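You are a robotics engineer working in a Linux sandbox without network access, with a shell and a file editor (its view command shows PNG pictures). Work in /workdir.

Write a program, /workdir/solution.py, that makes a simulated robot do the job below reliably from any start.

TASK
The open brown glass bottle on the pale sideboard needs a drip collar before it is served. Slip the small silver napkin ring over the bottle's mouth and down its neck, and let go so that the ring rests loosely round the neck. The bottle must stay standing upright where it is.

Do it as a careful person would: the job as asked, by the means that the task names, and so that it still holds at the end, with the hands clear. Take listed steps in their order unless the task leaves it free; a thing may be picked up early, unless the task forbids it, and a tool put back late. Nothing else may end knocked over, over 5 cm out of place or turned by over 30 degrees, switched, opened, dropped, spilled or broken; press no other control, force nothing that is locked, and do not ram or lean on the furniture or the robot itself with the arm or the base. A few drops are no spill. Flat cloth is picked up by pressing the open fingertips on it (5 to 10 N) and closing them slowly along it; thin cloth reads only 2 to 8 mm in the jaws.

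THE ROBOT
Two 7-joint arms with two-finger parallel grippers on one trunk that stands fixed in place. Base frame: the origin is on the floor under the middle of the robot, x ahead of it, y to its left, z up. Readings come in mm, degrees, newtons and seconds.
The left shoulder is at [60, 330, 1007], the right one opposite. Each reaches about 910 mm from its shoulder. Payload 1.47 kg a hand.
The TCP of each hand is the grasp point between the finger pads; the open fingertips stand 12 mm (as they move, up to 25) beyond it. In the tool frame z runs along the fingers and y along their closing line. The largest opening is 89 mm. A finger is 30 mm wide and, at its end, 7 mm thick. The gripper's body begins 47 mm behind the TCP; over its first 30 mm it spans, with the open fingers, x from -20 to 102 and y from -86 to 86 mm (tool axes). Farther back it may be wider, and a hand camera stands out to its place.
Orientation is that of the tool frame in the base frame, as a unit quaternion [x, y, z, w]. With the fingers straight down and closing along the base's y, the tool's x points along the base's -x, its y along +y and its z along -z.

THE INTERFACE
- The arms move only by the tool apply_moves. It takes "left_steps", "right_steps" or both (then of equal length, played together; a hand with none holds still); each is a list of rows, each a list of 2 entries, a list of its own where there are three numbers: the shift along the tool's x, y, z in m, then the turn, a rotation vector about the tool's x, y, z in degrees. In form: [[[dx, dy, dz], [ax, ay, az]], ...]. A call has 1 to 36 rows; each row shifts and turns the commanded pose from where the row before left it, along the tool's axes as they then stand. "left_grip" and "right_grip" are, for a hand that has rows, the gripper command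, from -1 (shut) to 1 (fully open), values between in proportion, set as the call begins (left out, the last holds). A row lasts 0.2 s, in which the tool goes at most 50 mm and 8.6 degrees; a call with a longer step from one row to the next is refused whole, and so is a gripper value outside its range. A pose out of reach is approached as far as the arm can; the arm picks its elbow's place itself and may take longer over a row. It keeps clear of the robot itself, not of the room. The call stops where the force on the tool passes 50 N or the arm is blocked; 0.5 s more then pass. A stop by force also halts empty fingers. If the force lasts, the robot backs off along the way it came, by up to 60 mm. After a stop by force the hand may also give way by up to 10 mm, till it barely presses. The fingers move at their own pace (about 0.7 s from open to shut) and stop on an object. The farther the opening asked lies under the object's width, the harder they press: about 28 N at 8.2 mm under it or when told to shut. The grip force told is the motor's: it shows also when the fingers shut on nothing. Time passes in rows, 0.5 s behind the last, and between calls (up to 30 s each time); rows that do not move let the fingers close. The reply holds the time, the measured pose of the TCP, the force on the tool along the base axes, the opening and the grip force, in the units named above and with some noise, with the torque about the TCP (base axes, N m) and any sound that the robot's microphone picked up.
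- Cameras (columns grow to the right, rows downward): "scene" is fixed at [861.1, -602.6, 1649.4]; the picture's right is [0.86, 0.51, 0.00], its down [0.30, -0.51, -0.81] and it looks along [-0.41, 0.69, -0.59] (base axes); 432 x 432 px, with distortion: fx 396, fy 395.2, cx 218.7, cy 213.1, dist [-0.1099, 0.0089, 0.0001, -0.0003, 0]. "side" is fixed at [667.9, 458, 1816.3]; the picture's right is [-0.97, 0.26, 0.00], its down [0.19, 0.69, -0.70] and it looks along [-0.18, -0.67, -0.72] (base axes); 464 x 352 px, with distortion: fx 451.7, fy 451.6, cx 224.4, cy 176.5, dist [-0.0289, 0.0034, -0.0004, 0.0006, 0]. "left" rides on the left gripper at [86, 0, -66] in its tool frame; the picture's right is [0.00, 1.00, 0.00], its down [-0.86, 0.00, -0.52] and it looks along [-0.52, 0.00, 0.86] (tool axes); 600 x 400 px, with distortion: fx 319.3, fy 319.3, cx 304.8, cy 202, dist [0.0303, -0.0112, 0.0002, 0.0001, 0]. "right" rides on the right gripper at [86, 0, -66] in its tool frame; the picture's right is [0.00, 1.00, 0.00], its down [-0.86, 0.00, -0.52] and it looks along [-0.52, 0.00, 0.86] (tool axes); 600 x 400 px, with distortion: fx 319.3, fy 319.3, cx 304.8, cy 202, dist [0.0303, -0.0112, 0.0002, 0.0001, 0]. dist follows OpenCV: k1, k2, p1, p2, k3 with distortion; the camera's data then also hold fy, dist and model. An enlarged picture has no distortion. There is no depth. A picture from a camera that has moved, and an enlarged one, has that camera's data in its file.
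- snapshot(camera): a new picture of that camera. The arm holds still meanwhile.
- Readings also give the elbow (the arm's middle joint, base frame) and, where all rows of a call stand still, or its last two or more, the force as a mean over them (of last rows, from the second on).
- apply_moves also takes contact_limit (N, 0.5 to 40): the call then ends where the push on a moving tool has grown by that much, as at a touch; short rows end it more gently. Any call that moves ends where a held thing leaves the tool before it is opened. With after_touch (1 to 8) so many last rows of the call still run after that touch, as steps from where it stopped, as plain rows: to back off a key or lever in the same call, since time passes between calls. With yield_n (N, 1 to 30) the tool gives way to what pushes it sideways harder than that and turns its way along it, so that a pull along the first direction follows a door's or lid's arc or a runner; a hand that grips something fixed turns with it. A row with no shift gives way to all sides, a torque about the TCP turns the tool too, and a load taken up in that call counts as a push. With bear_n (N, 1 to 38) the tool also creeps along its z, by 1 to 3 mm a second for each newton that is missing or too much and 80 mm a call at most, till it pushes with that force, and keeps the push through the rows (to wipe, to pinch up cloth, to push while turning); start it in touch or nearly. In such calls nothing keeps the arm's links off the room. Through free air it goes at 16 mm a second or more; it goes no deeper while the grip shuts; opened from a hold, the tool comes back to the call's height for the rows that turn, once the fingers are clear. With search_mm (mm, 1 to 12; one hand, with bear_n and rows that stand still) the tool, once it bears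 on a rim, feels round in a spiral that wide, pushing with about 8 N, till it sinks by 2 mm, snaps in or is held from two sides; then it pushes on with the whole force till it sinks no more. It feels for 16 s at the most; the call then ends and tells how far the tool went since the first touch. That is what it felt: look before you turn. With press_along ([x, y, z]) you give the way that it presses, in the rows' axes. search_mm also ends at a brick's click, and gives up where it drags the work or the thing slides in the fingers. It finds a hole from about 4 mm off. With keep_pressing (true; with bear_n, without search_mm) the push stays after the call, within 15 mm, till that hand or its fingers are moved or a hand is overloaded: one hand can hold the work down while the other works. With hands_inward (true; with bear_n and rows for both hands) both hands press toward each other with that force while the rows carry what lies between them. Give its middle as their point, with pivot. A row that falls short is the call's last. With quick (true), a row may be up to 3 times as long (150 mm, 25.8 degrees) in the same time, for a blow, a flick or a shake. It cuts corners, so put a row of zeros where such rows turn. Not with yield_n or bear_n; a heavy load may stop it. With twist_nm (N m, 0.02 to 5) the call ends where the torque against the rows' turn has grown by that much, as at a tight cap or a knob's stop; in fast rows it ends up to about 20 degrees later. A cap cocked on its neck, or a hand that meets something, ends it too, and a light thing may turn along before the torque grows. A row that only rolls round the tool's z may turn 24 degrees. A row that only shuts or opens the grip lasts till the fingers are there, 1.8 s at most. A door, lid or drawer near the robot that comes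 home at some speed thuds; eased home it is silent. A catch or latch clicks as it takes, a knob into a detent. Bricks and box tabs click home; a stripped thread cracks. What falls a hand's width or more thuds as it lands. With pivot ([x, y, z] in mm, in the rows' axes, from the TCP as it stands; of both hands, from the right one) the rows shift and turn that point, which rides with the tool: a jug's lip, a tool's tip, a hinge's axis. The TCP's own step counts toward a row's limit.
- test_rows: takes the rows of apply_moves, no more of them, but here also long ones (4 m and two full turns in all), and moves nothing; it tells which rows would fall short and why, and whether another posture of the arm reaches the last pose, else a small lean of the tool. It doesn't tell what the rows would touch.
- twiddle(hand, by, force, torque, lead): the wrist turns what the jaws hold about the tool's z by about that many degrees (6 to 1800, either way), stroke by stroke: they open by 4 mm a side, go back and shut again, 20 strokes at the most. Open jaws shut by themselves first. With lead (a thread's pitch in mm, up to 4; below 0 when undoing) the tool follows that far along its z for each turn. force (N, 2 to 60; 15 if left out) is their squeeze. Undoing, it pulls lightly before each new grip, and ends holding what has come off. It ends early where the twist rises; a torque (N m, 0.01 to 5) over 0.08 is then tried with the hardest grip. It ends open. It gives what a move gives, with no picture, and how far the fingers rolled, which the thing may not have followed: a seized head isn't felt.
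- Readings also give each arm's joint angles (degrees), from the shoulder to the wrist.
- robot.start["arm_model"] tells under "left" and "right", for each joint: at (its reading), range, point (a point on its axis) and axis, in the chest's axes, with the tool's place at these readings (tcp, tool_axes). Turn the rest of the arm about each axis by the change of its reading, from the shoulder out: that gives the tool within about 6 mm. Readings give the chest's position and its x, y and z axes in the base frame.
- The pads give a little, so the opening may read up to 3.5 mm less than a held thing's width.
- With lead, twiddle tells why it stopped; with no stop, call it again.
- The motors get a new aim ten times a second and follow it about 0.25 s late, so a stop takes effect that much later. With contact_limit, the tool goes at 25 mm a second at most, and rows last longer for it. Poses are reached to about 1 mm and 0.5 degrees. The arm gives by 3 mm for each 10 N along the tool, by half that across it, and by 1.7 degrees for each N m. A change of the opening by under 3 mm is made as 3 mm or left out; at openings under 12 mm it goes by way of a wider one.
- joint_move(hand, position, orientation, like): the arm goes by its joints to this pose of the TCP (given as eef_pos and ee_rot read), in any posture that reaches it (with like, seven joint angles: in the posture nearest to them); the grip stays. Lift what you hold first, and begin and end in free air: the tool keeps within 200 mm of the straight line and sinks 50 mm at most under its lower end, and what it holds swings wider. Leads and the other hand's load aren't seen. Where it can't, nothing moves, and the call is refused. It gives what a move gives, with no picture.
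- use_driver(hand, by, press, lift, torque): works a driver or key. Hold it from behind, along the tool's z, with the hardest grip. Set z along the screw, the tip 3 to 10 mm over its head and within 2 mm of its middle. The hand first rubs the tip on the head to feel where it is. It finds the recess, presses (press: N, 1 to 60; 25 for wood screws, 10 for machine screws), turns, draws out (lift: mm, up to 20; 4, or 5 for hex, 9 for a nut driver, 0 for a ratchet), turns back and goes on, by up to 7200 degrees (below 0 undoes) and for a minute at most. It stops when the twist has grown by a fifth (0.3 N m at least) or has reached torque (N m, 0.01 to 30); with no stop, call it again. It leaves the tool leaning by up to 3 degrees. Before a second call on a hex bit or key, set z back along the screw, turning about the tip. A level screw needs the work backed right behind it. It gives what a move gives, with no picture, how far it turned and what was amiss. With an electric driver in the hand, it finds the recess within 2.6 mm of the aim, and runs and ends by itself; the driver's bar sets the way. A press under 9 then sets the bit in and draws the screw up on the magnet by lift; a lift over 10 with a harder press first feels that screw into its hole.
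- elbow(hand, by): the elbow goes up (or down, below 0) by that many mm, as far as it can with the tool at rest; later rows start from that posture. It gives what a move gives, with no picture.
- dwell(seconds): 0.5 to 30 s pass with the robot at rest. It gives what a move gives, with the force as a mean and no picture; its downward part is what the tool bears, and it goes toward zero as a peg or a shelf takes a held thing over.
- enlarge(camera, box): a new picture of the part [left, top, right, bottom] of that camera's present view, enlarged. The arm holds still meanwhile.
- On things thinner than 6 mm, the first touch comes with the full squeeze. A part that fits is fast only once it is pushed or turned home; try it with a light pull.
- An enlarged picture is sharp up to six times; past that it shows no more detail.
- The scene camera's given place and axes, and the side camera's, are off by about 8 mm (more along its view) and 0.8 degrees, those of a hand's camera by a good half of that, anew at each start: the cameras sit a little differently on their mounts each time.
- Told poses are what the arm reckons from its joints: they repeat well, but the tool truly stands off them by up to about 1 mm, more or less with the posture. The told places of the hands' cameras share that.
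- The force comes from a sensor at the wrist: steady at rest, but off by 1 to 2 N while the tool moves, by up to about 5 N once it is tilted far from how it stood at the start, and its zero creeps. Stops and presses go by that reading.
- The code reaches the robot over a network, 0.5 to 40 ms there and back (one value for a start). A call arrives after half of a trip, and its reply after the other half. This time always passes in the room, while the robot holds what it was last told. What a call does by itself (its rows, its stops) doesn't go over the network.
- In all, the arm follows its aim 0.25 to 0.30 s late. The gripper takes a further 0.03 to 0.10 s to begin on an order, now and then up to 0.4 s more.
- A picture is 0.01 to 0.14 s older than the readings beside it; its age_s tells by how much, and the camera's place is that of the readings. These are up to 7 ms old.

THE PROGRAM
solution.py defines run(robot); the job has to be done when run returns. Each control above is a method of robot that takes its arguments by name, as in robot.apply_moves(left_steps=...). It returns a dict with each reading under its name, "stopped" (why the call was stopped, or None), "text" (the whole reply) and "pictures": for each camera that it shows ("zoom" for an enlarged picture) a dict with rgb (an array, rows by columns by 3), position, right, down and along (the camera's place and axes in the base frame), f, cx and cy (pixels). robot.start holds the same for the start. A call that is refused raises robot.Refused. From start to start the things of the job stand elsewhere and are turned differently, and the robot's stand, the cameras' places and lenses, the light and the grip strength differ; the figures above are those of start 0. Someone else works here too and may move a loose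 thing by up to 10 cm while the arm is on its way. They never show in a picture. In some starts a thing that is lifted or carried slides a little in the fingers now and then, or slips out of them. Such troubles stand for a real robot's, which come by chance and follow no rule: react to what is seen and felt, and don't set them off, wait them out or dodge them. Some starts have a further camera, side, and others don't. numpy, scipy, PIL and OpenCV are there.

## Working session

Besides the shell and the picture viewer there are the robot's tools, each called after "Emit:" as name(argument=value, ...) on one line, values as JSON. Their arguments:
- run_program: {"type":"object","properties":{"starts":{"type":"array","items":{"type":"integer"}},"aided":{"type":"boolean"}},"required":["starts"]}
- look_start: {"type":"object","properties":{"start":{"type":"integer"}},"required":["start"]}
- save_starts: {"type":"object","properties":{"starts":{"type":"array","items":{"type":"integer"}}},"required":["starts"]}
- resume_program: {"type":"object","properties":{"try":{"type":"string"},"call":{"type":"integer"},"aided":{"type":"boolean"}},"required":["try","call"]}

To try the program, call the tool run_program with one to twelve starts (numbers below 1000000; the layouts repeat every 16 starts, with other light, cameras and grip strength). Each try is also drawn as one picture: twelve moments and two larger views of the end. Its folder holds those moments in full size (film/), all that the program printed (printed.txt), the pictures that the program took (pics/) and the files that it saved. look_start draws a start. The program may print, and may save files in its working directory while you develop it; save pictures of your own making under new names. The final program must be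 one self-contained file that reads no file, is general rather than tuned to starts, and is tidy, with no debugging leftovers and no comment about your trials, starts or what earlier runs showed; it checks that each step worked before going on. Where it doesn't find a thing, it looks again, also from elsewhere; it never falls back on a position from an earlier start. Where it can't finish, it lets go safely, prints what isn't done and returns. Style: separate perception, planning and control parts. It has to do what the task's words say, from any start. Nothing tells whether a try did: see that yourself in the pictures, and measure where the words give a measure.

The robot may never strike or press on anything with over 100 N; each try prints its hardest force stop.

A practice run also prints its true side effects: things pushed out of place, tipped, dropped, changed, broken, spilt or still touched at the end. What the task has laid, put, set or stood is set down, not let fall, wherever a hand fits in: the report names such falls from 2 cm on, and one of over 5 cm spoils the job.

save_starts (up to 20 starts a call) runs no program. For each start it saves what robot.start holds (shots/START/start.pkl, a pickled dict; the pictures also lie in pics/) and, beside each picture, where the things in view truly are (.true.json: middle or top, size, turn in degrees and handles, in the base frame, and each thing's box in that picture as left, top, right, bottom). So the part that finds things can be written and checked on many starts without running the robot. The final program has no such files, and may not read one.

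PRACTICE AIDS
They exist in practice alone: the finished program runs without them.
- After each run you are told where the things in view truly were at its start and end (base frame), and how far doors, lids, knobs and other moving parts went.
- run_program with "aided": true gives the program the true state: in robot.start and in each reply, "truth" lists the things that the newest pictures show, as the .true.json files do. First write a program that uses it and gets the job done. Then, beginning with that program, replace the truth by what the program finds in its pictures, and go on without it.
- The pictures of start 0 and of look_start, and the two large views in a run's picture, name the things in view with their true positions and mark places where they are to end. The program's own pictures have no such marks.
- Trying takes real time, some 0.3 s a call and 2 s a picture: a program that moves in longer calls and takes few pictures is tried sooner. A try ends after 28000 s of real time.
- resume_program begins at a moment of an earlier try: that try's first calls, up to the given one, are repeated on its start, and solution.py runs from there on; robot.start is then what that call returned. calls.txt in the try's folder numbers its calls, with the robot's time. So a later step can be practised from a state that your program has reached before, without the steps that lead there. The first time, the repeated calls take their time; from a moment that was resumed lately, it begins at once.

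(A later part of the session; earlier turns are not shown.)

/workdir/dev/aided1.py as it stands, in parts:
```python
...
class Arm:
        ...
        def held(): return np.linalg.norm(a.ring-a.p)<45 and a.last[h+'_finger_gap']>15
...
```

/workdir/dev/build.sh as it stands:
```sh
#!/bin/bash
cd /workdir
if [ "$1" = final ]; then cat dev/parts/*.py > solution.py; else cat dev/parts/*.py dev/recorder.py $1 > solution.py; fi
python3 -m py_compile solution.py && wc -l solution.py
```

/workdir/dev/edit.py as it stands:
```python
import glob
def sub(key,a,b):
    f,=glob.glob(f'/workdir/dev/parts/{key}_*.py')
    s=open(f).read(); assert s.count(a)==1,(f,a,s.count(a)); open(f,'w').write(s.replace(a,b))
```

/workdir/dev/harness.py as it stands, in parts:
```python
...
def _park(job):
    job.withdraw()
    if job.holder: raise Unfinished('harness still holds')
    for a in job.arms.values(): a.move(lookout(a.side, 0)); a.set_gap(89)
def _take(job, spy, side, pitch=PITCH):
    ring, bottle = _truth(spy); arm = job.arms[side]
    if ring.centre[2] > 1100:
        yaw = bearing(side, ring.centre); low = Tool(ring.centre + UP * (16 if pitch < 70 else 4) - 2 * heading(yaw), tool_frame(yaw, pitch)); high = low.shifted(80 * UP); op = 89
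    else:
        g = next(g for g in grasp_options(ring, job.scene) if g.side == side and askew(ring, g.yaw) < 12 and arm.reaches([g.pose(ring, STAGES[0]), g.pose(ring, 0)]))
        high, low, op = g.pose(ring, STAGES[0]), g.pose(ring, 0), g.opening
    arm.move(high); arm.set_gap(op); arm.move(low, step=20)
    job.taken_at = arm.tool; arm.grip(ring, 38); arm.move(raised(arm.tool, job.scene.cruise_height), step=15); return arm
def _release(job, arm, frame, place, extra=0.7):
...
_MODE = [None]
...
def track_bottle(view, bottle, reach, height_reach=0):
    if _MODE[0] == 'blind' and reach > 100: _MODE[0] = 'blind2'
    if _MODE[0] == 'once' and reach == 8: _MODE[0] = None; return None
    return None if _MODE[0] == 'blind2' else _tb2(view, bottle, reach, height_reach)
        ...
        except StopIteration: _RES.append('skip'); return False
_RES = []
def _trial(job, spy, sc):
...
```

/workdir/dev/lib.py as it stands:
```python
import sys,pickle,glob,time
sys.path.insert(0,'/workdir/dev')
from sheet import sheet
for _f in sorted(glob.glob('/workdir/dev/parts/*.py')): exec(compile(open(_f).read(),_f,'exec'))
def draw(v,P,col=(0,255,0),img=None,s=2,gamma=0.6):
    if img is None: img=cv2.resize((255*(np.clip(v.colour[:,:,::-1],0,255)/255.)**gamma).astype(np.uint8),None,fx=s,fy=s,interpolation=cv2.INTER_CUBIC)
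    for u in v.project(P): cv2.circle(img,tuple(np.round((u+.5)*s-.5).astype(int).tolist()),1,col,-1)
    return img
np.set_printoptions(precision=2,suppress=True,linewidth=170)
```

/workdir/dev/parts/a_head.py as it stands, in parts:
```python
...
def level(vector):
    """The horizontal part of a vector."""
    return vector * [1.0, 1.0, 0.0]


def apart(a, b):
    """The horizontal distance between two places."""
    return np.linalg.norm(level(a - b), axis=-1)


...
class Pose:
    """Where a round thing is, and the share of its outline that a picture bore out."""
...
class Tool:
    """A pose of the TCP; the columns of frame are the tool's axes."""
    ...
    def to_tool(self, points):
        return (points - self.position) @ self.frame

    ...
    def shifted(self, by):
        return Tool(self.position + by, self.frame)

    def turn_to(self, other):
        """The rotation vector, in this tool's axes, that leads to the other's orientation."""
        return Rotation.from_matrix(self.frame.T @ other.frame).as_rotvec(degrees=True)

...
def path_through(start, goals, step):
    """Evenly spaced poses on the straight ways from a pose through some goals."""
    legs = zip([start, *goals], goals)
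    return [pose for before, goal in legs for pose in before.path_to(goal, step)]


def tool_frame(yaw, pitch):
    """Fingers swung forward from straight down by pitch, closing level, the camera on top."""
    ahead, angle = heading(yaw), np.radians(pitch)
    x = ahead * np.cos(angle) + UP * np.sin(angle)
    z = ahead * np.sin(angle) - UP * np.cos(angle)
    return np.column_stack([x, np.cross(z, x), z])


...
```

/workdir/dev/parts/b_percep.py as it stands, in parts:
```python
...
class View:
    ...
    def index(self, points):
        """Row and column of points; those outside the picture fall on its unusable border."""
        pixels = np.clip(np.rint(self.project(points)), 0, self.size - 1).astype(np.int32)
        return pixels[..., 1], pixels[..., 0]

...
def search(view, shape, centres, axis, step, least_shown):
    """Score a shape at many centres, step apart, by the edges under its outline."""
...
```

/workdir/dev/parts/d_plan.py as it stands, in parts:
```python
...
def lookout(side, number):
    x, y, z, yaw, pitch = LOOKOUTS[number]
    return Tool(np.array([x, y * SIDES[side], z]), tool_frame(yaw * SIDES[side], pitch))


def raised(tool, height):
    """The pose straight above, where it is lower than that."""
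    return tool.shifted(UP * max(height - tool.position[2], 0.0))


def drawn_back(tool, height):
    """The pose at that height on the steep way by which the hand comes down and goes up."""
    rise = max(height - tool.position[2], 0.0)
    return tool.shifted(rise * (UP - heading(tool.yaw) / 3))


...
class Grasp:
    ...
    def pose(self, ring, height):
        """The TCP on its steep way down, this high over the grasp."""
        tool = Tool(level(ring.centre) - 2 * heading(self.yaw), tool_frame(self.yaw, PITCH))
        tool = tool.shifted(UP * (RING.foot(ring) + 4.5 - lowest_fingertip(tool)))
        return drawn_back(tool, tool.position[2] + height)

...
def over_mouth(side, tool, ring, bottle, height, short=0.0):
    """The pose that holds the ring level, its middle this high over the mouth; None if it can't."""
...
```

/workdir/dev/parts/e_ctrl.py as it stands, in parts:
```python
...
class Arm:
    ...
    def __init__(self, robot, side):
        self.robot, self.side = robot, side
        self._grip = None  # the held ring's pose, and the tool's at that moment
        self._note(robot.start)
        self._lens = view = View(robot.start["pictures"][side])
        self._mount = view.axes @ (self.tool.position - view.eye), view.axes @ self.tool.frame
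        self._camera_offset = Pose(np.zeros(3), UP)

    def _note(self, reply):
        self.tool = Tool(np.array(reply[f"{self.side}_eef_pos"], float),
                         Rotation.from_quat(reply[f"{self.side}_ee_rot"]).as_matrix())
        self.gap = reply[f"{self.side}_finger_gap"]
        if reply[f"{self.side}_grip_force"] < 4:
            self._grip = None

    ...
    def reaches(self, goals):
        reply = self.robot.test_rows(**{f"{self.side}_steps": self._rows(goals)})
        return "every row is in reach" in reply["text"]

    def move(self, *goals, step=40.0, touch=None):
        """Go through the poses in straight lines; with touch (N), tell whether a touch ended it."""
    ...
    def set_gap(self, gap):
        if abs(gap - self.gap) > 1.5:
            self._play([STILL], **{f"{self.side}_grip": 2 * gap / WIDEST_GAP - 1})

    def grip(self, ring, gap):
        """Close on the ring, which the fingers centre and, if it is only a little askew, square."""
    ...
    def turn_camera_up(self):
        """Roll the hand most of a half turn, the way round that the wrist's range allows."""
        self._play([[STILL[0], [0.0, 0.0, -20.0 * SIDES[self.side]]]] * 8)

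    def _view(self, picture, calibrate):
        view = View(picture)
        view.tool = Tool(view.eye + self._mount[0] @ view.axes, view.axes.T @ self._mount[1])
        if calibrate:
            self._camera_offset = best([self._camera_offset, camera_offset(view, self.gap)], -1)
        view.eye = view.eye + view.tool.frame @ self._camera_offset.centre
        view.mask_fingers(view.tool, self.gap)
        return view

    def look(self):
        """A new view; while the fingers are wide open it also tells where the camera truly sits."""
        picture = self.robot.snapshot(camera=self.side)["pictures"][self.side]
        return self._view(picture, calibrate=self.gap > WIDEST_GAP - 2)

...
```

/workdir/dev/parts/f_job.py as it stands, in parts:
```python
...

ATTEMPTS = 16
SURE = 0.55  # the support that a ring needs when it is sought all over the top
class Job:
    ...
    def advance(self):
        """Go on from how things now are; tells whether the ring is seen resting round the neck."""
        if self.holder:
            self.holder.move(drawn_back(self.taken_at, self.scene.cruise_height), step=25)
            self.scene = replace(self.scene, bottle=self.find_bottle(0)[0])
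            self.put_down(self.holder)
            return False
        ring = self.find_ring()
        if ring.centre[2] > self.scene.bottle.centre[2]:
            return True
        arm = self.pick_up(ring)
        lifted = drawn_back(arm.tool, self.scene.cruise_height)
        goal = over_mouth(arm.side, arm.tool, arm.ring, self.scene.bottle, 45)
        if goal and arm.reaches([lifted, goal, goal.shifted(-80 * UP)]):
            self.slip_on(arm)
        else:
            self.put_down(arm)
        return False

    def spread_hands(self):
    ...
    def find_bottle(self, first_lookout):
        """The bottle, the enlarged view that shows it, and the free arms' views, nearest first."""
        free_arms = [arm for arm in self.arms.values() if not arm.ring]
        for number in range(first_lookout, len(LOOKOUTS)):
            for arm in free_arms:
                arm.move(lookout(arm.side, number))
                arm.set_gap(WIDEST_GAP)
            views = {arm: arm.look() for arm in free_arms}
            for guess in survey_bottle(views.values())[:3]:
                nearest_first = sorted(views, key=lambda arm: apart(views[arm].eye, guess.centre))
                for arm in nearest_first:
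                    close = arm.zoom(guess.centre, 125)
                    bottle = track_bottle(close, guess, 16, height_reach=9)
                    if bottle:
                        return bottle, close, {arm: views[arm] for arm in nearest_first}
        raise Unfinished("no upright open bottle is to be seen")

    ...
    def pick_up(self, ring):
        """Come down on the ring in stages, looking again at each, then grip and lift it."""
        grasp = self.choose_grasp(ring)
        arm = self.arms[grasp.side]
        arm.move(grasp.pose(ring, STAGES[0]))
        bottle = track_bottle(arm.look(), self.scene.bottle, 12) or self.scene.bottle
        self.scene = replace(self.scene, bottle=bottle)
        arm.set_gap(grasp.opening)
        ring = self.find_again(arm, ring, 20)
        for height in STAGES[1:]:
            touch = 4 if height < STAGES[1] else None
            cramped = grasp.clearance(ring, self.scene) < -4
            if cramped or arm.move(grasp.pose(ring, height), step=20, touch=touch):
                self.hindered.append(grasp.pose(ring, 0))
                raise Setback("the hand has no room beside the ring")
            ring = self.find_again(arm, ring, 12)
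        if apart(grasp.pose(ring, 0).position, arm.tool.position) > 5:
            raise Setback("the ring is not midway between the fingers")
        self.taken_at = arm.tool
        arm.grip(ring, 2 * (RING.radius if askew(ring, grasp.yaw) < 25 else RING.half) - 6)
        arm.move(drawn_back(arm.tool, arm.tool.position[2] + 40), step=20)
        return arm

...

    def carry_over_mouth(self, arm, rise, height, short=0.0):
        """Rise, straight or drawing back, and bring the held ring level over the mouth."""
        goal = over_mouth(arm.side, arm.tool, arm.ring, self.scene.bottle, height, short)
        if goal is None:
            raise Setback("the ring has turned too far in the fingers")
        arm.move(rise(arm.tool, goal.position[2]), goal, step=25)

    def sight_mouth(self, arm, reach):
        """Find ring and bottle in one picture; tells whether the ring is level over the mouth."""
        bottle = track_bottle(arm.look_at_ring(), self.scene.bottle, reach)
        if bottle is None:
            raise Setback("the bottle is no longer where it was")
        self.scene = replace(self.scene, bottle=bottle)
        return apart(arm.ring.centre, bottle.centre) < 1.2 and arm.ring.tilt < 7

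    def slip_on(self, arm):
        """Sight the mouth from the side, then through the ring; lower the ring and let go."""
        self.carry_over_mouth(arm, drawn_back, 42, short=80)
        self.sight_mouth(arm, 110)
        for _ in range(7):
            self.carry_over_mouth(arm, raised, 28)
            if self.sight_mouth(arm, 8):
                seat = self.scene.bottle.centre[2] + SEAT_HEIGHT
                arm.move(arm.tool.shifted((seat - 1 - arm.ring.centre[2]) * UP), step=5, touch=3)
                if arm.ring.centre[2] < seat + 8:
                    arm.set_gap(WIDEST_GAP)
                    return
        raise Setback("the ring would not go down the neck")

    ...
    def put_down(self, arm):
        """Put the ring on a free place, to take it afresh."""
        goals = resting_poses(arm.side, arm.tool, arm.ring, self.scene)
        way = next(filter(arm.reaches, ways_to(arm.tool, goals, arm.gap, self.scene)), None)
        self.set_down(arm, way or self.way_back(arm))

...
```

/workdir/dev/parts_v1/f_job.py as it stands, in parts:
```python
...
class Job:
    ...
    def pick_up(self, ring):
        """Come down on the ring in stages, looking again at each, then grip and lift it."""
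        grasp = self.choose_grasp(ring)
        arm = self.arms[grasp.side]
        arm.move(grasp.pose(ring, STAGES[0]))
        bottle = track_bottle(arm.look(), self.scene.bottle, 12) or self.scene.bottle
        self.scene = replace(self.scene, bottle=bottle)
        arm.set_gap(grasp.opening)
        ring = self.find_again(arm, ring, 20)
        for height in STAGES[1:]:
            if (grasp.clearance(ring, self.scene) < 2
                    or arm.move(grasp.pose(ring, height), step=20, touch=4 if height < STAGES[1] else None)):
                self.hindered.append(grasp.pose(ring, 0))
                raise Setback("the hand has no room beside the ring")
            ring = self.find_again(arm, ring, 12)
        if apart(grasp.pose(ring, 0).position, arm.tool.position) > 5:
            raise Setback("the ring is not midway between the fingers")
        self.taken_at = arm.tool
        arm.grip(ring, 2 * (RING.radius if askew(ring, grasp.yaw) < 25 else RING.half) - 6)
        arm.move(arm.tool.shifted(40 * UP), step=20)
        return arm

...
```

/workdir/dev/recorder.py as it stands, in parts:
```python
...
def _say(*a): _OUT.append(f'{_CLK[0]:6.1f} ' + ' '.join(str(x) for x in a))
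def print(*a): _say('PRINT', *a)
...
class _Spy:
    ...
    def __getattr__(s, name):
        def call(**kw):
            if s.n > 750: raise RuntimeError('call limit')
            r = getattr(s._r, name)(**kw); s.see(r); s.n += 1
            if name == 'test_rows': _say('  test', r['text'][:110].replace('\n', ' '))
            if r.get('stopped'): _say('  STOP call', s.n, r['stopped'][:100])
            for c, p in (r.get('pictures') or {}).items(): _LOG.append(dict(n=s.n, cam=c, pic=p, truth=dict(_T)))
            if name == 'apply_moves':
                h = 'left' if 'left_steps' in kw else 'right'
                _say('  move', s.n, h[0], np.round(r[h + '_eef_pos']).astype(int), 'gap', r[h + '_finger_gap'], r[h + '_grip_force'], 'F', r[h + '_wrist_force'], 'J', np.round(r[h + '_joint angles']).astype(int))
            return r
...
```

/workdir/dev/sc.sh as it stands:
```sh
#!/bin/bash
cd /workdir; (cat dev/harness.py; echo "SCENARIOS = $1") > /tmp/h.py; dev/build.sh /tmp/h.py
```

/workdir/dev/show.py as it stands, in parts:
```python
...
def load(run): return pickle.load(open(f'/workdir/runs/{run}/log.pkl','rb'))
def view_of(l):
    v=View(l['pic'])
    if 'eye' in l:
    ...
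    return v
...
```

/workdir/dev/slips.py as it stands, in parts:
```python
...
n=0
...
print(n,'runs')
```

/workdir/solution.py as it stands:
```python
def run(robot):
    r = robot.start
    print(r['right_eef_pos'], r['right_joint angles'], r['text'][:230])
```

```bash
cd /workdir; cat dev/parts/[a-d]*.py > solution.py; cat >> solution.py <<'E'

def run(robot):
    def st(r, tag): print(tag, np.round(r['right_eef_pos']), np.round(r['right_joint angles']), 'L', np.round(r['left_joint angles']) if tag == 'start' else '')
    tool = lambda r: Tool(np.array(r['right_eef_pos']), Rotation.from_quat(r['right_ee_rot']).as_matrix())
    def go(r, goal):
        t = tool(r); path = path_through(t, [goal], 25)
        rows = [[(b.to_tool(a.position) / 1000).tolist(), b.turn_to(a).tolist()] for b, a in zip([t, *path], path)]
        print('  test:', robot.test_rows(right_steps=rows)['text'][:200])
        return robot.apply_moves(right_steps=rows)
    r = robot.start; st(r, 'start'); t = tool(r)
    r = go(r, Tool(level(t.position) + 1268 * UP, tool_frame(t.yaw, 60))); st(r, 'up')
    r = go(r, lookout('right', 0)); st(r, 'lookout')
    g = lookout('right', 0)
    L = np.array(robot.start['left_joint angles']) * [-1, 1, -1, 1, -1, 1, -1]
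    r = robot.joint_move(hand='right', position=g.position.tolist(), orientation=Rotation.from_matrix(g.frame).as_quat().tolist(), like=L.tolist()); st(r, 'jm'); print(r['clock'], r['stopped'])
E
```

```text
(no output)
```

Emit:
resume_program(try="runs/016_start9", call=86)

```text
start 9: the program ran to its end; ended at 104 s after 5 calls; force stops 0; side effects: none; picture: runs/017_start9/film.png
truly, at the start (base frame, mm): napkin ring middle [610.0, -110.0, 1033.0], turned -90.0 degrees; uncapped cider bottle middle [670.0, 30.0, 1115.0], turned -90.0 degrees
truly, at the end (base frame, mm): napkin ring middle [669.0, 29.0, 1179.0], turned -82.0 degrees; uncapped cider bottle middle [670.0, 30.0, 1115.0], turned -90.0 degrees; music disc middle [660.0, -280.0, 1021.0], turned 47.0 degrees; bud vase middle [720.0, 300.0, 1096.0], turned -90.0 degrees; serving tray middle [720.0, 300.0, 1032.0], turned -90.0 degrees; white sideboard napkin drawer middle [637.0, 275.0, 934.0], slid to 0.0 (shut 0.0, open 296.0); white sideboard candle drawer middle [637.0, -215.0, 934.0], slid to 0.0 (shut 0.0, open 296.0)
truly, parts that move: white sideboard napkin drawer slides from 0 (shut) to 296 (open) mm: 0 at the start, 0 to 0 on the way, 0 at the end; white sideboard candle drawer slides from 0 (shut) to 296 (open) mm: 0 at the start, 0 to 0 on the way, 0 at the end
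start [ 666.   28. 1182.] [159. -51. -90. 102.  39. -48. -84.] L [ 17. -57. -10. 137.  27.  34. -38.]
  test: right hand would fall short: row 3, 4 (row 3: joint 1 at its end (1 is at the shoulder); short by 15.0 mm and 4.0 degrees; another posture of the arm reaches the last pose)
up [ 667.   28. 1232.] [ 175.  -45.  -92.   64.   87.  -50. -134.] L 
  test: every row is in reach
lookout [ 420. -271. 1321.] [ 106.  -62.  -21.  110.  107.  -74. -141.] L 
jm [ 420. -270. 1319.] [ -19.  -29.   -6.  109. -120.  -61.  113.] L 
103.5 None
```

```bash
cd /workdir; dev/build.sh
```

```text
1108 solution.py
```

Emit:
run_program(starts=[25,27,30,34,36,37], aided=true)

```text
start 25: the program ran to its end; ended at 158 s after 111 calls; force stops 0; side effects: napkin ring tipped; picture: runs/018_start25/film.png
truly, at the start (base frame, mm): napkin ring middle [610.0, -110.0, 1033.0], turned -90.0 degrees; uncapped cider bottle middle [670.0, 30.0, 1115.0], turned -90.0 degrees
truly, at the end (base frame, mm): napkin ring middle [670.0, 30.0, 1179.0], turned 52.0 degrees; uncapped cider bottle middle [670.0, 30.0, 1115.0], turned -90.0 degrees; music disc middle [660.0, -280.0, 1021.0], turned 47.0 degrees; bud vase middle [720.0, 300.0, 1096.0], turned -90.0 degrees; serving tray middle [720.0, 300.0, 1032.0], turned -90.0 degrees; white sideboard napkin drawer middle [637.0, 275.0, 934.0], slid to 0.0 (shut 0.0, open 296.0); white sideboard candle drawer middle [637.0, -215.0, 934.0], slid to 0.0 (shut 0.0, open 296.0)
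truly, parts that move: white sideboard napkin drawer slides from 0 (shut) to 296 (open) mm: 0 at the start, 0 to 0 on the way, 0 at the end; white sideboard candle drawer slides from 0 (shut) to 296 (open) mm: 0 at the start, 0 to 0 on the way, 0 at the end
  ring slipped out of the    ring slipped out of the   Done: the ring rests roun

start 27: the program ran to its end; ended at 57 s after 37 calls; force stops 0; side effects: none; picture: runs/018_start27/film.png
truly, at the start (base frame, mm): napkin ring middle [610.0, -160.0, 1033.0], turned -90.0 degrees; uncapped cider bottle middle [670.0, -20.0, 1115.0], turned -90.0 degrees
truly, at the end (base frame, mm): napkin ring middle [670.0, -19.0, 1179.0], turned -83.0 degrees; uncapped cider bottle middle [670.0, -20.0, 1115.0], turned -90.0 degrees; bud vase middle [720.0, 250.0, 1096.0], turned -90.0 degrees; music disc middle [660.0, -330.0, 1021.0], turned 47.0 degrees; serving tray middle [720.0, 250.0, 1032.0], turned -90.0 degrees; white sideboard candle drawer middle [637.0, -265.0, 934.0], slid to 0.0 (shut 0.0, open 296.0); white sideboard napkin drawer middle [637.0, 225.0, 934.0], slid to 0.0 (shut 0.0, open 296.0)
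truly, parts that move: white sideboard napkin drawer slides from 0 (shut) to 296 (open) mm: 0 at the start, 0 to 0 on the way, 0 at the end; white sideboard candle drawer slides from 0 (shut) to 296 (open) mm: 0 at the start, 0 to 0 on the way, 0 at the end
 Done: the ring rests roun

start 30: the program ran to its end; ended at 90 s after 61 calls; force stops 0; side effects: none; picture: runs/018_start30/film.png
truly, at the start (base frame, mm): napkin ring middle [610.0, -160.0, 1033.0], turned -90.0 degrees; uncapped cider bottle middle [670.0, -20.0, 1115.0], turned -90.0 degrees
truly, at the end (base frame, mm): napkin ring middle [670.0, -21.0, 1178.0], turned -90.0 degrees; uncapped cider bottle middle [670.0, -20.0, 1115.0], turned -90.0 degrees; bud vase middle [720.0, 250.0, 1096.0], turned -90.0 degrees; music disc middle [660.0, -330.0, 1021.0], turned 47.0 degrees; serving tray middle [720.0, 250.0, 1032.0], turned -90.0 degrees; white sideboard candle drawer middle [637.0, -265.0, 934.0], slid to 0.0 (shut 0.0, open 296.0); white sideboard napkin drawer middle [637.0, 225.0, 934.0], slid to 0.0 (shut 0.0, open 296.0)
truly, parts that move: white sideboard napkin drawer slides from 0 (shut) to 296 (open) mm: 0 at the start, 0 to 0 on the way, 0 at the end; white sideboard candle drawer slides from 0 (shut) to 296 (open) mm: 0 at the start, 0 to 0 on the way, 0 at the end
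  ring slipped out of the   Done: the ring rests roun

start 34: the program ran to its end; ended at 60 s after 37 calls; force stops 0; side effects: none; picture: runs/018_start34/film.png
truly, at the start (base frame, mm): napkin ring middle [660.0, -60.0, 1033.0], turned -90.0 degrees; uncapped cider bottle middle [720.0, 80.0, 1115.0], turned -90.0 degrees
truly, at the end (base frame, mm): napkin ring middle [719.0, 80.0, 1178.0], turned -90.0 degrees; uncapped cider bottle middle [720.0, 80.0, 1115.0], turned -90.0 degrees; music disc middle [710.0, -230.0, 1021.0], turned 47.0 degrees; bud vase middle [770.0, 350.0, 1096.0], turned -90.0 degrees
truly, parts that move: white sideboard candle drawer slides from 0 (shut) to 296 (open) mm: 0 at the start, 0 to 0 on the way, 0 at the end; white sideboard napkin drawer slides from 0 (shut) to 296 (open) mm: 0 at the start, 0 to 0 on the way, 0 at the end
 Done: the ring rests roun

start 36: the program ran to its end; ended at 199 s after 129 calls; force stops 0; side effects: none; picture: runs/018_start36/film.png
truly, at the start (base frame, mm): napkin ring middle [660.0, -160.0, 1033.0], turned -90.0 degrees; uncapped cider bottle middle [720.0, -20.0, 1115.0], turned -90.0 degrees
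truly, at the end (base frame, mm): napkin ring middle [720.0, -20.0, 1178.0], turned -90.0 degrees; uncapped cider bottle middle [720.0, -20.0, 1115.0], turned -90.0 degrees; music disc middle [710.0, -330.0, 1021.0], turned 47.0 degrees; bud vase middle [770.0, 250.0, 1096.0], turned -90.0 degrees
truly, parts that move: white sideboard candle drawer slides from 0 (shut) to 296 (open) mm: 0 at the start, 0 to 0 on the way, 0 at the end; white sideboard napkin drawer slides from 0 (shut) to 296 (open) mm: 0 at the start, 0 to 0 on the way, 0 at the end
  ring slipped out of the    ring slipped out of the    ring slipped out of the    ring slipped out of the   Done: the ring rests roun

start 37: the program ran to its end; ended at 62 s after 39 calls; force stops 0; side effects: none; picture: runs/018_start37/film.png
truly, at the start (base frame, mm): napkin ring middle [710.0, -60.0, 1033.0], turned -90.0 degrees; uncapped cider bottle middle [770.0, 80.0, 1115.0], turned -90.0 degrees
truly, at the end (base frame, mm): napkin ring middle [770.0, 80.0, 1179.0], turned -83.0 degrees; uncapped cider bottle middle [770.0, 80.0, 1115.0], turned -90.0 degrees
truly, parts that move: white sideboard candle drawer slides from 0 (shut) to 296 (open) mm: 0 at the start, 0 to 0 on the way, 0 at the end; white sideboard napkin drawer slides from 0 (shut) to 296 (open) mm: 0 at the start, 0 to 0 on the way, 0 at the end
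 Done: the ring rests roun
```

```bash
cd /workdir; python3 dev/slips.py 018; for s in 36; do grep "move" runs/018_start$s/out.txt | sed -E 's/ gap.* J/ J/; s/ +/ /g' | awk '{print $1,$4,$5,$6,$7,$8,$9,$10,$11,$12,$13,$14,$15,$16,$17}' | grep " r " | awk 'NR<=14 || NR>38' ; done; python3 - <<'E'
import glob,re,numpy as np
for d in sorted(glob.glob('/workdir/runs/018*')):
    for h in 'lr':
        J=np.array([re.search(r'J \[(.*)\]',l)[1].split() for l in open(d+'/out.txt') if re.search(r'move \d+ '+h,l)][2:],int)
        if len(J)>8: print(d[-2:],h,J.min(0),J.max(0))
E
```

```text
018_start25 grip [ -62. -141.] slip at [-124. -160.  246.] -> (array([  80., -127.]), '90')
018_start25 grip [ -50. -144.] slip at [ -83. -156.  134.] -> (array([ -26., -126.]), '180')
018_start30 grip [ -62. -142.] slip at [-128. -154.  251.] -> (array([-145., -103.]), '0')
018_start36 grip [ -64. -140.] slip at [ -77. -144.   69.] -> (array([ -67., -141.]), '0')
018_start36 grip [ -70. -141.] slip at [-122. -156.  186.] -> (array([ -82., -142.]), '0')
018_start36 grip [ -85. -142.] slip at [-127. -153.  158.] -> (array([-110., -139.]), '0')
018_start36 grip [-114. -139.] slip at [-127. -143.   70.] -> (array([-129., -135.]), '0')
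6 runs
3.6 r [ 330 -271 1340] J [ 41 -13 -19 61 -6 131 -161]
7.9 r [ 330 -271 1340] J [ 17 -12 -3 61 -1 131 -6]
13.4 r [ 420 -269 1320] J [ 27 -59 -15 138 12 30 -27]
26.8 r [ 586 -181 1266] J [ 12 -21 4 120 4 21 -3]
29.6 r [ 623 -170 1147] J [ 11 -11 5 130 4 1 -2]
32.8 r [ 641 -165 1099] J [ 9 -4 7 131 2 -7 -1]
36.1 r [ 656 -160 1049] J [ 9 4 9 131 9 -15 -8]
37.6 r [ 656 -160 1049] J [ 9 4 9 131 9 -15 -8]
39.0 r [ 643 -164 1089] J [ 8 -2 10 131 11 -9 -10]
39.9 r [ 643 -164 1089] J [ 8 -2 10 131 11 -9 -10]
42.3 r [ 643 -164 1265] J [ 2 -10 13 109 5 20 -3]
45.4 r [ 420 -271 1320] J [ 18 -57 -11 138 27 33 -38]
46.5 r [ 420 -271 1319] J [ 18 -57 -11 138 27 33 -38]
58.4 r [ 580 -184 1267] J [ -1 -23 15 120 14 22 -10]
140.5 r [ 606 -159 1049] J [ 26 -4 -7 141 7 -17 -6]
142.6 r [ 606 -159 1050] J [ 26 -5 -7 141 7 -17 -6]
143.9 r [ 593 -163 1090] J [ 16 -11 4 141 14 -10 -11]
144.8 r [ 593 -163 1090] J [ 16 -11 4 141 14 -10 -11]
146.9 r [ 593 -163 1266] J [ 6 -19 11 118 8 21 -6]
149.8 r [ 419 -270 1320] J [ 22 -58 -12 138 20 32 -32]
151.0 r [ 420 -270 1320] J [ 22 -58 -12 138 20 32 -32]
163.6 r [ 518 -180 1267] J [ 7 -34 9 129 14 25 -10]
166.5 r [ 556 -167 1148] J [ 12 -24 8 141 17 3 -13]
169.8 r [ 571 -161 1099] J [ 15 -16 7 143 18 -7 -14]
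173.0 r [ 587 -155 1049] J [ 30 -8 -9 144 10 -17 -10]
178.9 r [ 587 -155 1049] J [ 30 -8 -9 144 11 -17 -10]
180.3 r [ 575 -160 1089] J [ 19 -15 3 144 16 -9 -14]
184.2 r [ 648 -52 1265] J [ 1 -1 24 101 1 20 -1]
186.2 r [ 717 -21 1252] J [ 6 16 22 83 -14 23 9]
189.6 r [ 716 -21 1196] J [ 7 15 20 92 -16 14 12]
190.7 r [ 716 -21 1197] J [ 7 15 20 92 -16 14 12]
192.1 r [ 716 -20 1271] J [ 7 16 22 78 -13 27 8]
195.7 r [ 421 -271 1318] J [ 7 -56 -6 137 41 38 -47]
25 r [-113  -58  -23   76 -110  -17  -37] [ 45  79 151 138  26  87  91]
27 r [ 14 -60 -16  92  -3 -17 -33] [ 28   6   9 141  21  32   2]
30 r [ -6 -57 -14  92 -12 -18 -50] [ 40   7  34 152  44  40   9]
34 l [ -4 -57  -8  84 -35  -9 -51] [ 33  20  32 137  46  41  33]
36 r [ -1 -59 -15  78 -16 -17 -47] [ 30  16  24 144  41  38  12]
37 l [ 11 -58 -12  71 -15  -5 -43] [ 28  27  16 138  34  35  14]
```

```bash
cd /workdir; python3 - <<'E'
exec(open('/workdir/dev/edit.py').read())
sub('f','''        arm = self.pick_up(ring)
        lifted = drawn_back(arm.tool, self.scene.cruise_height)
        goal = over_mouth(arm.side, arm.tool, arm.ring, self.scene.bottle, 45)
        if goal and arm.reaches([lifted, goal, goal.shifted(-80 * UP)]):
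            self.slip_on(arm)
        else:
            self.put_down(arm)
        return False
''','''        arm = self.pick_up(ring)
        rise = self.choose_rise(arm)
        if rise:
            self.slip_on(arm, rise)
        else:
            self.put_down(arm)
        return False
''')
sub('f','''    def carry_over_mouth(''','''    def choose_rise(self, arm):
        """How to lift the ring for the bottle; None if it can't go on as it is held.

        Straight up keeps it away from the top's edge; drawing back needs less reach.
        """
        goal = over_mouth(arm.side, arm.tool, arm.ring, self.scene.bottle, 45)
        for rise in (raised, drawn_back) if goal else ():
            if arm.reaches([rise(arm.tool, goal.position[2]), goal, goal.shifted(-80 * UP)]):
                return rise
        return None

    def carry_over_mouth(''')
sub('f','def slip_on(self, arm):','def slip_on(self, arm, rise):')
sub('f','self.carry_over_mouth(arm, drawn_back, 42','self.carry_over_mouth(arm, rise, 42')
sub('f','arm.move(drawn_back(arm.tool, arm.tool.position[2] + 40), step=20)','arm.move(arm.tool.shifted(40 * UP), step=20)')
sub('f','else RING.half) - 6)','else RING.half) - 9)')
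sub('f','ATTEMPTS = 16','ATTEMPTS = 20')
sub('f','''                arm.move(lookout(arm.side, number))
''','''                arm.move(lookout(arm.side, number))
                arm.restore_posture()
''')
sub('e','''        self._grip = None  # the held ring's pose, and the tool's at that moment
''','''        self._grip = None  # the held ring's pose, and the tool's at that moment
        self._posture = None  # the joint angles at the first lookout
''')
sub('e','''        self.gap = reply[f"{self.side}_finger_gap"]
''','''        self.gap = reply[f"{self.side}_finger_gap"]
        self.joints = np.array(reply[f"{self.side}_joint angles"], float)
''')
sub('e','''    def _view(self''','''    def restore_posture(self):
        """At a lookout: unwind joints that have swung far round, before they meet their ends."""
        if self._posture is None:
            self._posture = self.joints
        elif np.abs(self.joints - self._posture).max() > 75:
            with suppress(self.robot.Refused):
                self._note(self.robot.joint_move(
                    hand=self.side, position=self.tool.position.tolist(),
                    orientation=Rotation.from_matrix(self.tool.frame).as_quat().tolist(),
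                    like=self._posture.tolist()))

    def _view(self''')
s=open('dev/recorder.py').read()
s=s.replace("            if name == 'apply_moves':","            if name == 'joint_move': _say('  JOINT', kw['hand'], np.round(r[kw['hand'] + '_eef_pos']), np.round(r[kw['hand'] + '_joint angles']))\n            if name == 'apply_moves':"); open('dev/recorder.py','w').write(s)
E
cat dev/parts/*.py > solution.py; cat >> solution.py <<'E'

def run(robot):
    robot.start['pictures'] = robot.snapshot(camera='right')['pictures']
    a = Arm(robot, 'right'); a._posture = np.array([27, -59, -15, 138, 12, 30, -27.])
    with suppress(Setback): a.move(raised(Tool(a.tool.position, tool_frame(a.tool.yaw, 60)), 1268))
    a.move(lookout('right', 0)); print(a.joints.round()); a.restore_posture(); print(a.joints.round(), a.tool.position)
    for n in (1, 2, 3): a.move(lookout('right', n)); print(n, a.joints.round())
E
```

```text
(no output)
```

Emit:
resume_program(try="runs/016_start9", call=86)

```text
start 9: the program ran to its end; ended at 108 s after 7 calls; force stops 0; side effects: none; picture: runs/019_start9/film.png
truly, at the start (base frame, mm): napkin ring middle [610.0, -110.0, 1033.0], turned -90.0 degrees; uncapped cider bottle middle [670.0, 30.0, 1115.0], turned -90.0 degrees
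truly, at the end (base frame, mm): napkin ring middle [669.0, 29.0, 1179.0], turned -82.0 degrees; uncapped cider bottle middle [670.0, 30.0, 1115.0], turned -90.0 degrees; bud vase middle [720.0, 300.0, 1096.0], turned -90.0 degrees; serving tray middle [720.0, 300.0, 1032.0], turned -90.0 degrees; music disc middle [660.0, -280.0, 1021.0], turned 47.0 degrees; white sideboard napkin drawer middle [637.0, 275.0, 934.0], slid to 0.0 (shut 0.0, open 296.0)
truly, parts that move: white sideboard candle drawer slides from 0 (shut) to 296 (open) mm: 0 at the start, 0 to 0 on the way, 0 at the end; white sideboard napkin drawer slides from 0 (shut) to 296 (open) mm: 0 at the start, 0 to 0 on the way, 0 at the end
[ 105.  -63.  -21.  111.  107.  -73. -141.]
[ -44.  -30.    8.  111. -108.  -71.  105.] [ 420.3 -270.3 1318.5]
1 [-102.  -14.   88.   56. -146.  -71.  162.]
2 [ -72.  -18.   34.   81. -130.  -64.  139.]
3 [ -49.  -64.   12.  127. -108.  -59.  128.]
```

```bash
cd /workdir; cat dev/parts/*.py > solution.py; cat >> solution.py <<'E'

def run(robot):
    robot.start['pictures'] = robot.snapshot(camera='right')['pictures']
    a = Arm(robot, 'right')
    with suppress(Setback): a.move(raised(Tool(a.tool.position, tool_frame(a.tool.yaw, 60)), 1268))
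    a.move(lookout('right', 0)); print(a.joints.round())
    g = Tool(np.array([330, -270, 1340.]), tool_frame(20, 0))
    for k in range(2):
        try:
            r = robot.joint_move(hand='right', position=g.position.tolist(), orientation=Rotation.from_matrix(g.frame).as_quat().tolist(), like=[17, -12, -3, 61, -1, 131, -6]); a._note(r); print(a.joints.round(), a.tool.position, r['text'][:150])
        except robot.Refused as e: print('refused', str(e)[:250])
    a.move(lookout('right', 0)); print(a.joints.round())
E
```

```text
(no output)
```

Emit:
resume_program(try="runs/016_start9", call=86)

```text
start 9: the program ran to its end; ended at 106 s after 6 calls; force stops 0; side effects: none; picture: runs/020_start9/film.png
truly, at the start (base frame, mm): napkin ring middle [610.0, -110.0, 1033.0], turned -90.0 degrees; uncapped cider bottle middle [670.0, 30.0, 1115.0], turned -90.0 degrees
truly, at the end (base frame, mm): napkin ring middle [669.0, 29.0, 1179.0], turned -82.0 degrees; uncapped cider bottle middle [670.0, 30.0, 1115.0], turned -90.0 degrees; music disc middle [660.0, -280.0, 1021.0], turned 47.0 degrees; bud vase middle [720.0, 300.0, 1096.0], turned -90.0 degrees; serving tray middle [720.0, 300.0, 1032.0], turned -90.0 degrees; white sideboard napkin drawer middle [637.0, 275.0, 934.0], slid to 0.0 (shut 0.0, open 296.0); white sideboard candle drawer middle [637.0, -215.0, 934.0], slid to 0.0 (shut 0.0, open 296.0)
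truly, parts that move: white sideboard candle drawer slides from 0 (shut) to 296 (open) mm: 0 at the start, 0 to 0 on the way, 0 at the end; white sideboard napkin drawer slides from 0 (shut) to 296 (open) mm: 0 at the start, 0 to 0 on the way, 0 at the end
[ 105.  -63.  -21.  111.  107.  -73. -141.]
[ 17. -12.  -3.  61.  -1. 131.  -6.] [ 330.4 -270.2 1339.9] clock: 102.1
left_eef_pos: [420.1, 271.2, 1320.7]
left_ee_rot: [0.781, -0.209, 0.567, 0.153]
left_wrist_force: [-0.1, 0.0, 0.5]
left_moment: [-0.01, 0
[ 17. -12.  -3.  61.  -1. 131.  -6.] [ 330.3 -270.2 1339.9] clock: 102.9
left_eef_pos: [420.1, 271.1, 1320.7]
left_ee_rot: [0.781, -0.209, 0.567, 0.153]
left_wrist_force: [-0.2, 0.0, 0.4]
left_moment: [-0.03, 0
[ 25. -59. -14. 138.  14.  31. -28.]
```

```bash
cd /workdir; python3 - <<'E'
exec(open('/workdir/dev/edit.py').read())
f='dev/parts/e_ctrl.py'; s=open(f).read(); a=s.index('    def restore_posture'); b=s.index('    def _view(self')
s=s[:a]+'''    def move_unwound(self, goal):
        """Go to a pose in free air; joints that have wound far round go back by the rest pose."""
        self.move(goal)
        rest, joints = self._rest
        if np.abs(self.joints - joints)[::2].max() > 80:
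            with suppress(self.robot.Refused):
                self._note(self.robot.joint_move(
                    hand=self.side, position=rest.position.tolist(), like=joints.tolist(),
                    orientation=Rotation.from_matrix(rest.frame).as_quat().tolist()))
            self.move(goal)

'''+s[b:]; open(f,'w').write(s)
sub('e','''        self._posture = None  # the joint angles at the first lookout
        self._note(robot.start)
''','''        self._note(robot.start)
        self._rest = self.tool, self.joints  # a pose with the joints far from their ends
''')
sub('e','''-20.0 * SIDES[self.side]]]] * 8)
''','''-20.0 * SIDES[self.side]]]] * 8)
        self._rest = self.tool, self.joints
''')
sub('f','''                arm.move(lookout(arm.side, number))
                arm.restore_posture()
''','''                arm.move_unwound(lookout(arm.side, number))
''')
s=open('dev/harness.py').read()
s=s.replace("a.move(lookout(a.side, 0)); a.set_gap(89)","a.move_unwound(lookout(a.side, 0)); a.set_gap(89)").replace("arm.grip(ring, 38)","arm.grip(ring, 36)")
s=s.replace("    if _MODE[0] == 'blind' and","    if _MODE[0] == 'far' and height_reach and view.tool.position[0] < 450 and view.tool.position[0] > 400: return None\n    if _MODE[0] == 'blind' and")
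open('dev/harness.py','w').write(s)
E
dev/sc.sh "[((-20,-255),'up','right',10), ((-148,-140),'up','right',20,'once'), ((-10,-300),'up','right',5), ((-60,-140),'up','right',20,'far'), ((-60,-140),'up','right',20,'blind')]"
```

```text
1213 solution.py
```

Emit:
run_program(starts=[2,11], aided=true)

```text
start 2: the program ran to its end; ended at 489 s after 426 calls; force stops 0; side effects: none; picture: runs/021_start2/film.png
truly, at the start (base frame, mm): napkin ring middle [660.0, -60.0, 1033.0], turned -90.0 degrees; uncapped cider bottle middle [720.0, 80.0, 1115.0], turned -90.0 degrees
truly, at the end (base frame, mm): napkin ring middle [659.0, -59.0, 1033.0], turned -93.0 degrees; uncapped cider bottle middle [720.0, 80.0, 1115.0], turned -90.0 degrees; music disc middle [710.0, -230.0, 1021.0], turned 47.0 degrees; music disc middle [870.0, -90.0, 1021.0], turned -90.0 degrees; white sideboard candle drawer middle [687.0, -165.0, 934.0], slid to 0.0 (shut 0.0, open 296.0); music disc middle [870.0, -230.0, 1021.0], turned -90.0 degrees
truly, parts that move: white sideboard candle drawer slides from 0 (shut) to 296 (open) mm: 0 at the start, 0 to 0 on the way, 0 at the end; white sideboard napkin drawer slides from 0 (shut) to 296 (open) mm: 0 at the start, 0 to 0 on the way, 0 at the end
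[ -60. -140.] S: done [ 0.  0. 63.] b0 43s sb0
[ -19. -253.] S: done [ 0. -1. 64.] b0 41s sb0
[-148. -138.] S: done [ 0.  0. 63.] b0 93s sb1
[ -10. -299.] S: done [ 0. -1. 64.] b0 57s sb0
[ -60. -139.] S: done [ 0.  0. 64.] b0 54s sb0
[ -60. -140.] S: GAVE UP no upright open bottle is to be seen [ -61. -139.  -82.] b0 52s sb1

start 11: the program ran to its end; ended at 493 s after 430 calls; force stops 0; side effects: none; picture: runs/021_start11/film.png
truly, at the start (base frame, mm): napkin ring middle [610.0, -160.0, 1033.0], turned -90.0 degrees; uncapped cider bottle middle [670.0, -20.0, 1115.0], turned -90.0 degrees
truly, at the end (base frame, mm): napkin ring middle [609.0, -161.0, 1033.0], turned -96.0 degrees; uncapped cider bottle middle [670.0, -20.0, 1115.0], turned -90.0 degrees; music disc middle [662.0, -330.0, 1021.0], turned 47.0 degrees; music disc middle [820.0, -190.0, 1021.0], turned -90.0 degrees; white sideboard candle drawer middle [637.0, -265.0, 934.0], slid to 0.0 (shut 0.0, open 296.0); music disc middle [820.0, -330.0, 1021.0], turned -90.0 degrees; bud vase middle [720.0, 250.0, 1096.0], turned -90.0 degrees
truly, parts that move: white sideboard napkin drawer slides from 0 (shut) to 296 (open) mm: 0 at the start, 0 to 0 on the way, 0 at the end; white sideboard candle drawer slides from 0 (shut) to 296 (open) mm: 0 at the start, 0 to 0 on the way, 0 at the end
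[ -60. -140.] S: done [ 0. -1. 64.] b0 40s sb0
[ -20. -253.] S: done [ 0. -1. 63.] b0 41s sb0
[-148. -141.] S: done [-1. -1. 63.] b0 87s sb1
[  -8. -300.] S: done [ 0. -1. 64.] b0 76s sb0
[ -59. -140.] S: done [ 0. -2. 63.] b0 52s sb0
[ -59. -139.] S: GAVE UP no upright open bottle is to be seen [ -61. -141.  -82.] b0 51s sb1
```

```bash
cd /workdir; python3 - <<'E'
exec(open('/workdir/dev/edit.py').read())
sub('f','''        bottle = track_bottle(arm.look(), self.scene.bottle, 12) or self.scene.bottle
        self.scene = replace(self.scene, bottle=bottle)
''','''        bottle = track_bottle(arm.look(), self.scene.bottle, MOVED_REACH)
        self.scene = replace(self.scene, bottle=bottle or self.scene.bottle)
''')
sub('f','self.sight_mouth(arm, 110)','self.sight_mouth(arm, MOVED_REACH)')
sub('f','ATTEMPTS = 20\n','ATTEMPTS = 20\nMOVED_REACH = 110  # how far from its last place the bottle is sought, as someone may have moved it\n')
s=open('dev/harness.py').read()
s=s.replace("_RES = []","""def _shifted(m):
    g = getattr(Job, m)
    def w(self, *a):
        r = g(self, *a)
        if isinstance(_MODE[0], tuple) and _MODE[0][0] == m:
            b = self.scene.bottle; self.scene = replace(self.scene, bottle=replace(b, centre=b.centre + [*_MODE[0][1:], 0])); _MODE[0] = None
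        return r
    setattr(Job, m, w)
_shifted('note_scene'); _shifted('pick_up')
_RES = []""")
open('dev/harness.py','w').write(s)
E
cat > /tmp/t.py <<'E'
# wide bottle search on all logged approach pictures: does it ever find a false bottle?
exec(open('/workdir/dev/show.py').read().split("if __name__")[0])
import os
from multiprocessing import Pool
def one(run):
    out=[]; rng=np.random.default_rng(1)
    try: L=load(run)
    except Exception: return out
    for i,l in enumerate(L):
        if l['cam']=='zoom' or [k for k,f in l.get('fits',[])]!=['track_bottle']: continue
        b=np.array(l['truth']['uncapped cider bottle']['centre']); v=view_of(l); t=time.time()
        f=track_bottle(v,Pose(b+rng.uniform(-65,65,3)*[1,1,0.04],UP),110); old=l['fits'][0][1]
        out.append((run[:3]+run[9:],i,f and round(apart(f.centre,b)),f and round(f.support,2),old and round(old[2],2),round(time.time()-t,1)))
    return out
with Pool(2) as p: R=sum(p.map(one,[r for r in sorted(os.listdir('/workdir/runs')) if r[:3] in('009','015','016','018','021')]),[])
print(len(R),'max t',max(r[5] for r in R),'min sup',min(r[3] for r in R if r[2] is not None and r[2]<12)); print([r[:5] for r in R if r[2] is None or r[2]>11])
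E
python3 /tmp/t.py | sed 's/np.float64//g'
```

```text
80 max t 0.1 min sup 0.38
[('00930', 26, None, None, None), ('00930', 43, None, None, None), ('00934', 15, None, None, None), ('00934', 25, None, None, None), ('00934', 45, None, None, None), ('00934', 62, None, None, None), ('00934', 70, None, None, None), ('00934', 82, None, None, None), ('00934', 100, None, None, None), ('0162', 122, None, None, None), ('0162', 142, None, None, None), ('01825', 15, None, None, None), ('02111', 21, None, None, None), ('02111', 86, None, None, None), ('0212', 22, None, None, None), ('0212', 38, None, None, None), ('0212', 78, None, None, None)]
```

```bash
cd /workdir; dev/sc.sh "[((-60,-140),'up','right',20,('note_scene',70,60)), ((-60,-140),'up','right',20,('pick_up',-60,70)), ((-60,-140),'up','right',20,('pick_up',50,-80)), ((-60,-140),'up','right',20,('pick_up',-70,-60))]"
```

```text
1223 solution.py
```

Emit:
run_program(starts=[4], aided=true)

```text
start 4: the program ran to its end; ended at 336 s after 291 calls; force stops 0; side effects: none; picture: runs/022_start4/film.png
truly, at the start (base frame, mm): napkin ring middle [660.0, -160.0, 1033.0], turned -90.0 degrees; uncapped cider bottle middle [720.0, -20.0, 1115.0], turned -90.0 degrees
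truly, at the end (base frame, mm): napkin ring middle [720.0, -20.0, 1178.0], turned -75.0 degrees; uncapped cider bottle middle [720.0, -20.0, 1115.0], turned -90.0 degrees; music disc middle [710.0, -330.0, 1021.0], turned 47.0 degrees; bud vase middle [770.0, 250.0, 1096.0], turned -90.0 degrees
truly, parts that move: white sideboard candle drawer slides from 0 (shut) to 296 (open) mm: 0 at the start, 0 to 0 on the way, 0 at the end; white sideboard napkin drawer slides from 0 (shut) to 296 (open) mm: 0 at the start, 0 to 0 on the way, 0 at the end
[ -60. -140.] S: done [-1.  0. 64.] b0 42s sb0
[ -58. -139.] S: done [ 0.  0. 64.] b0 43s sb0
[ -60. -141.] S: done [-1.  0. 64.] b0 41s sb0
[ -60. -140.] S: done [-1.  0. 63.] b0 42s sb0
[ -59. -140.] S: done [ 0.  0. 63.] b0 43s sb0
```

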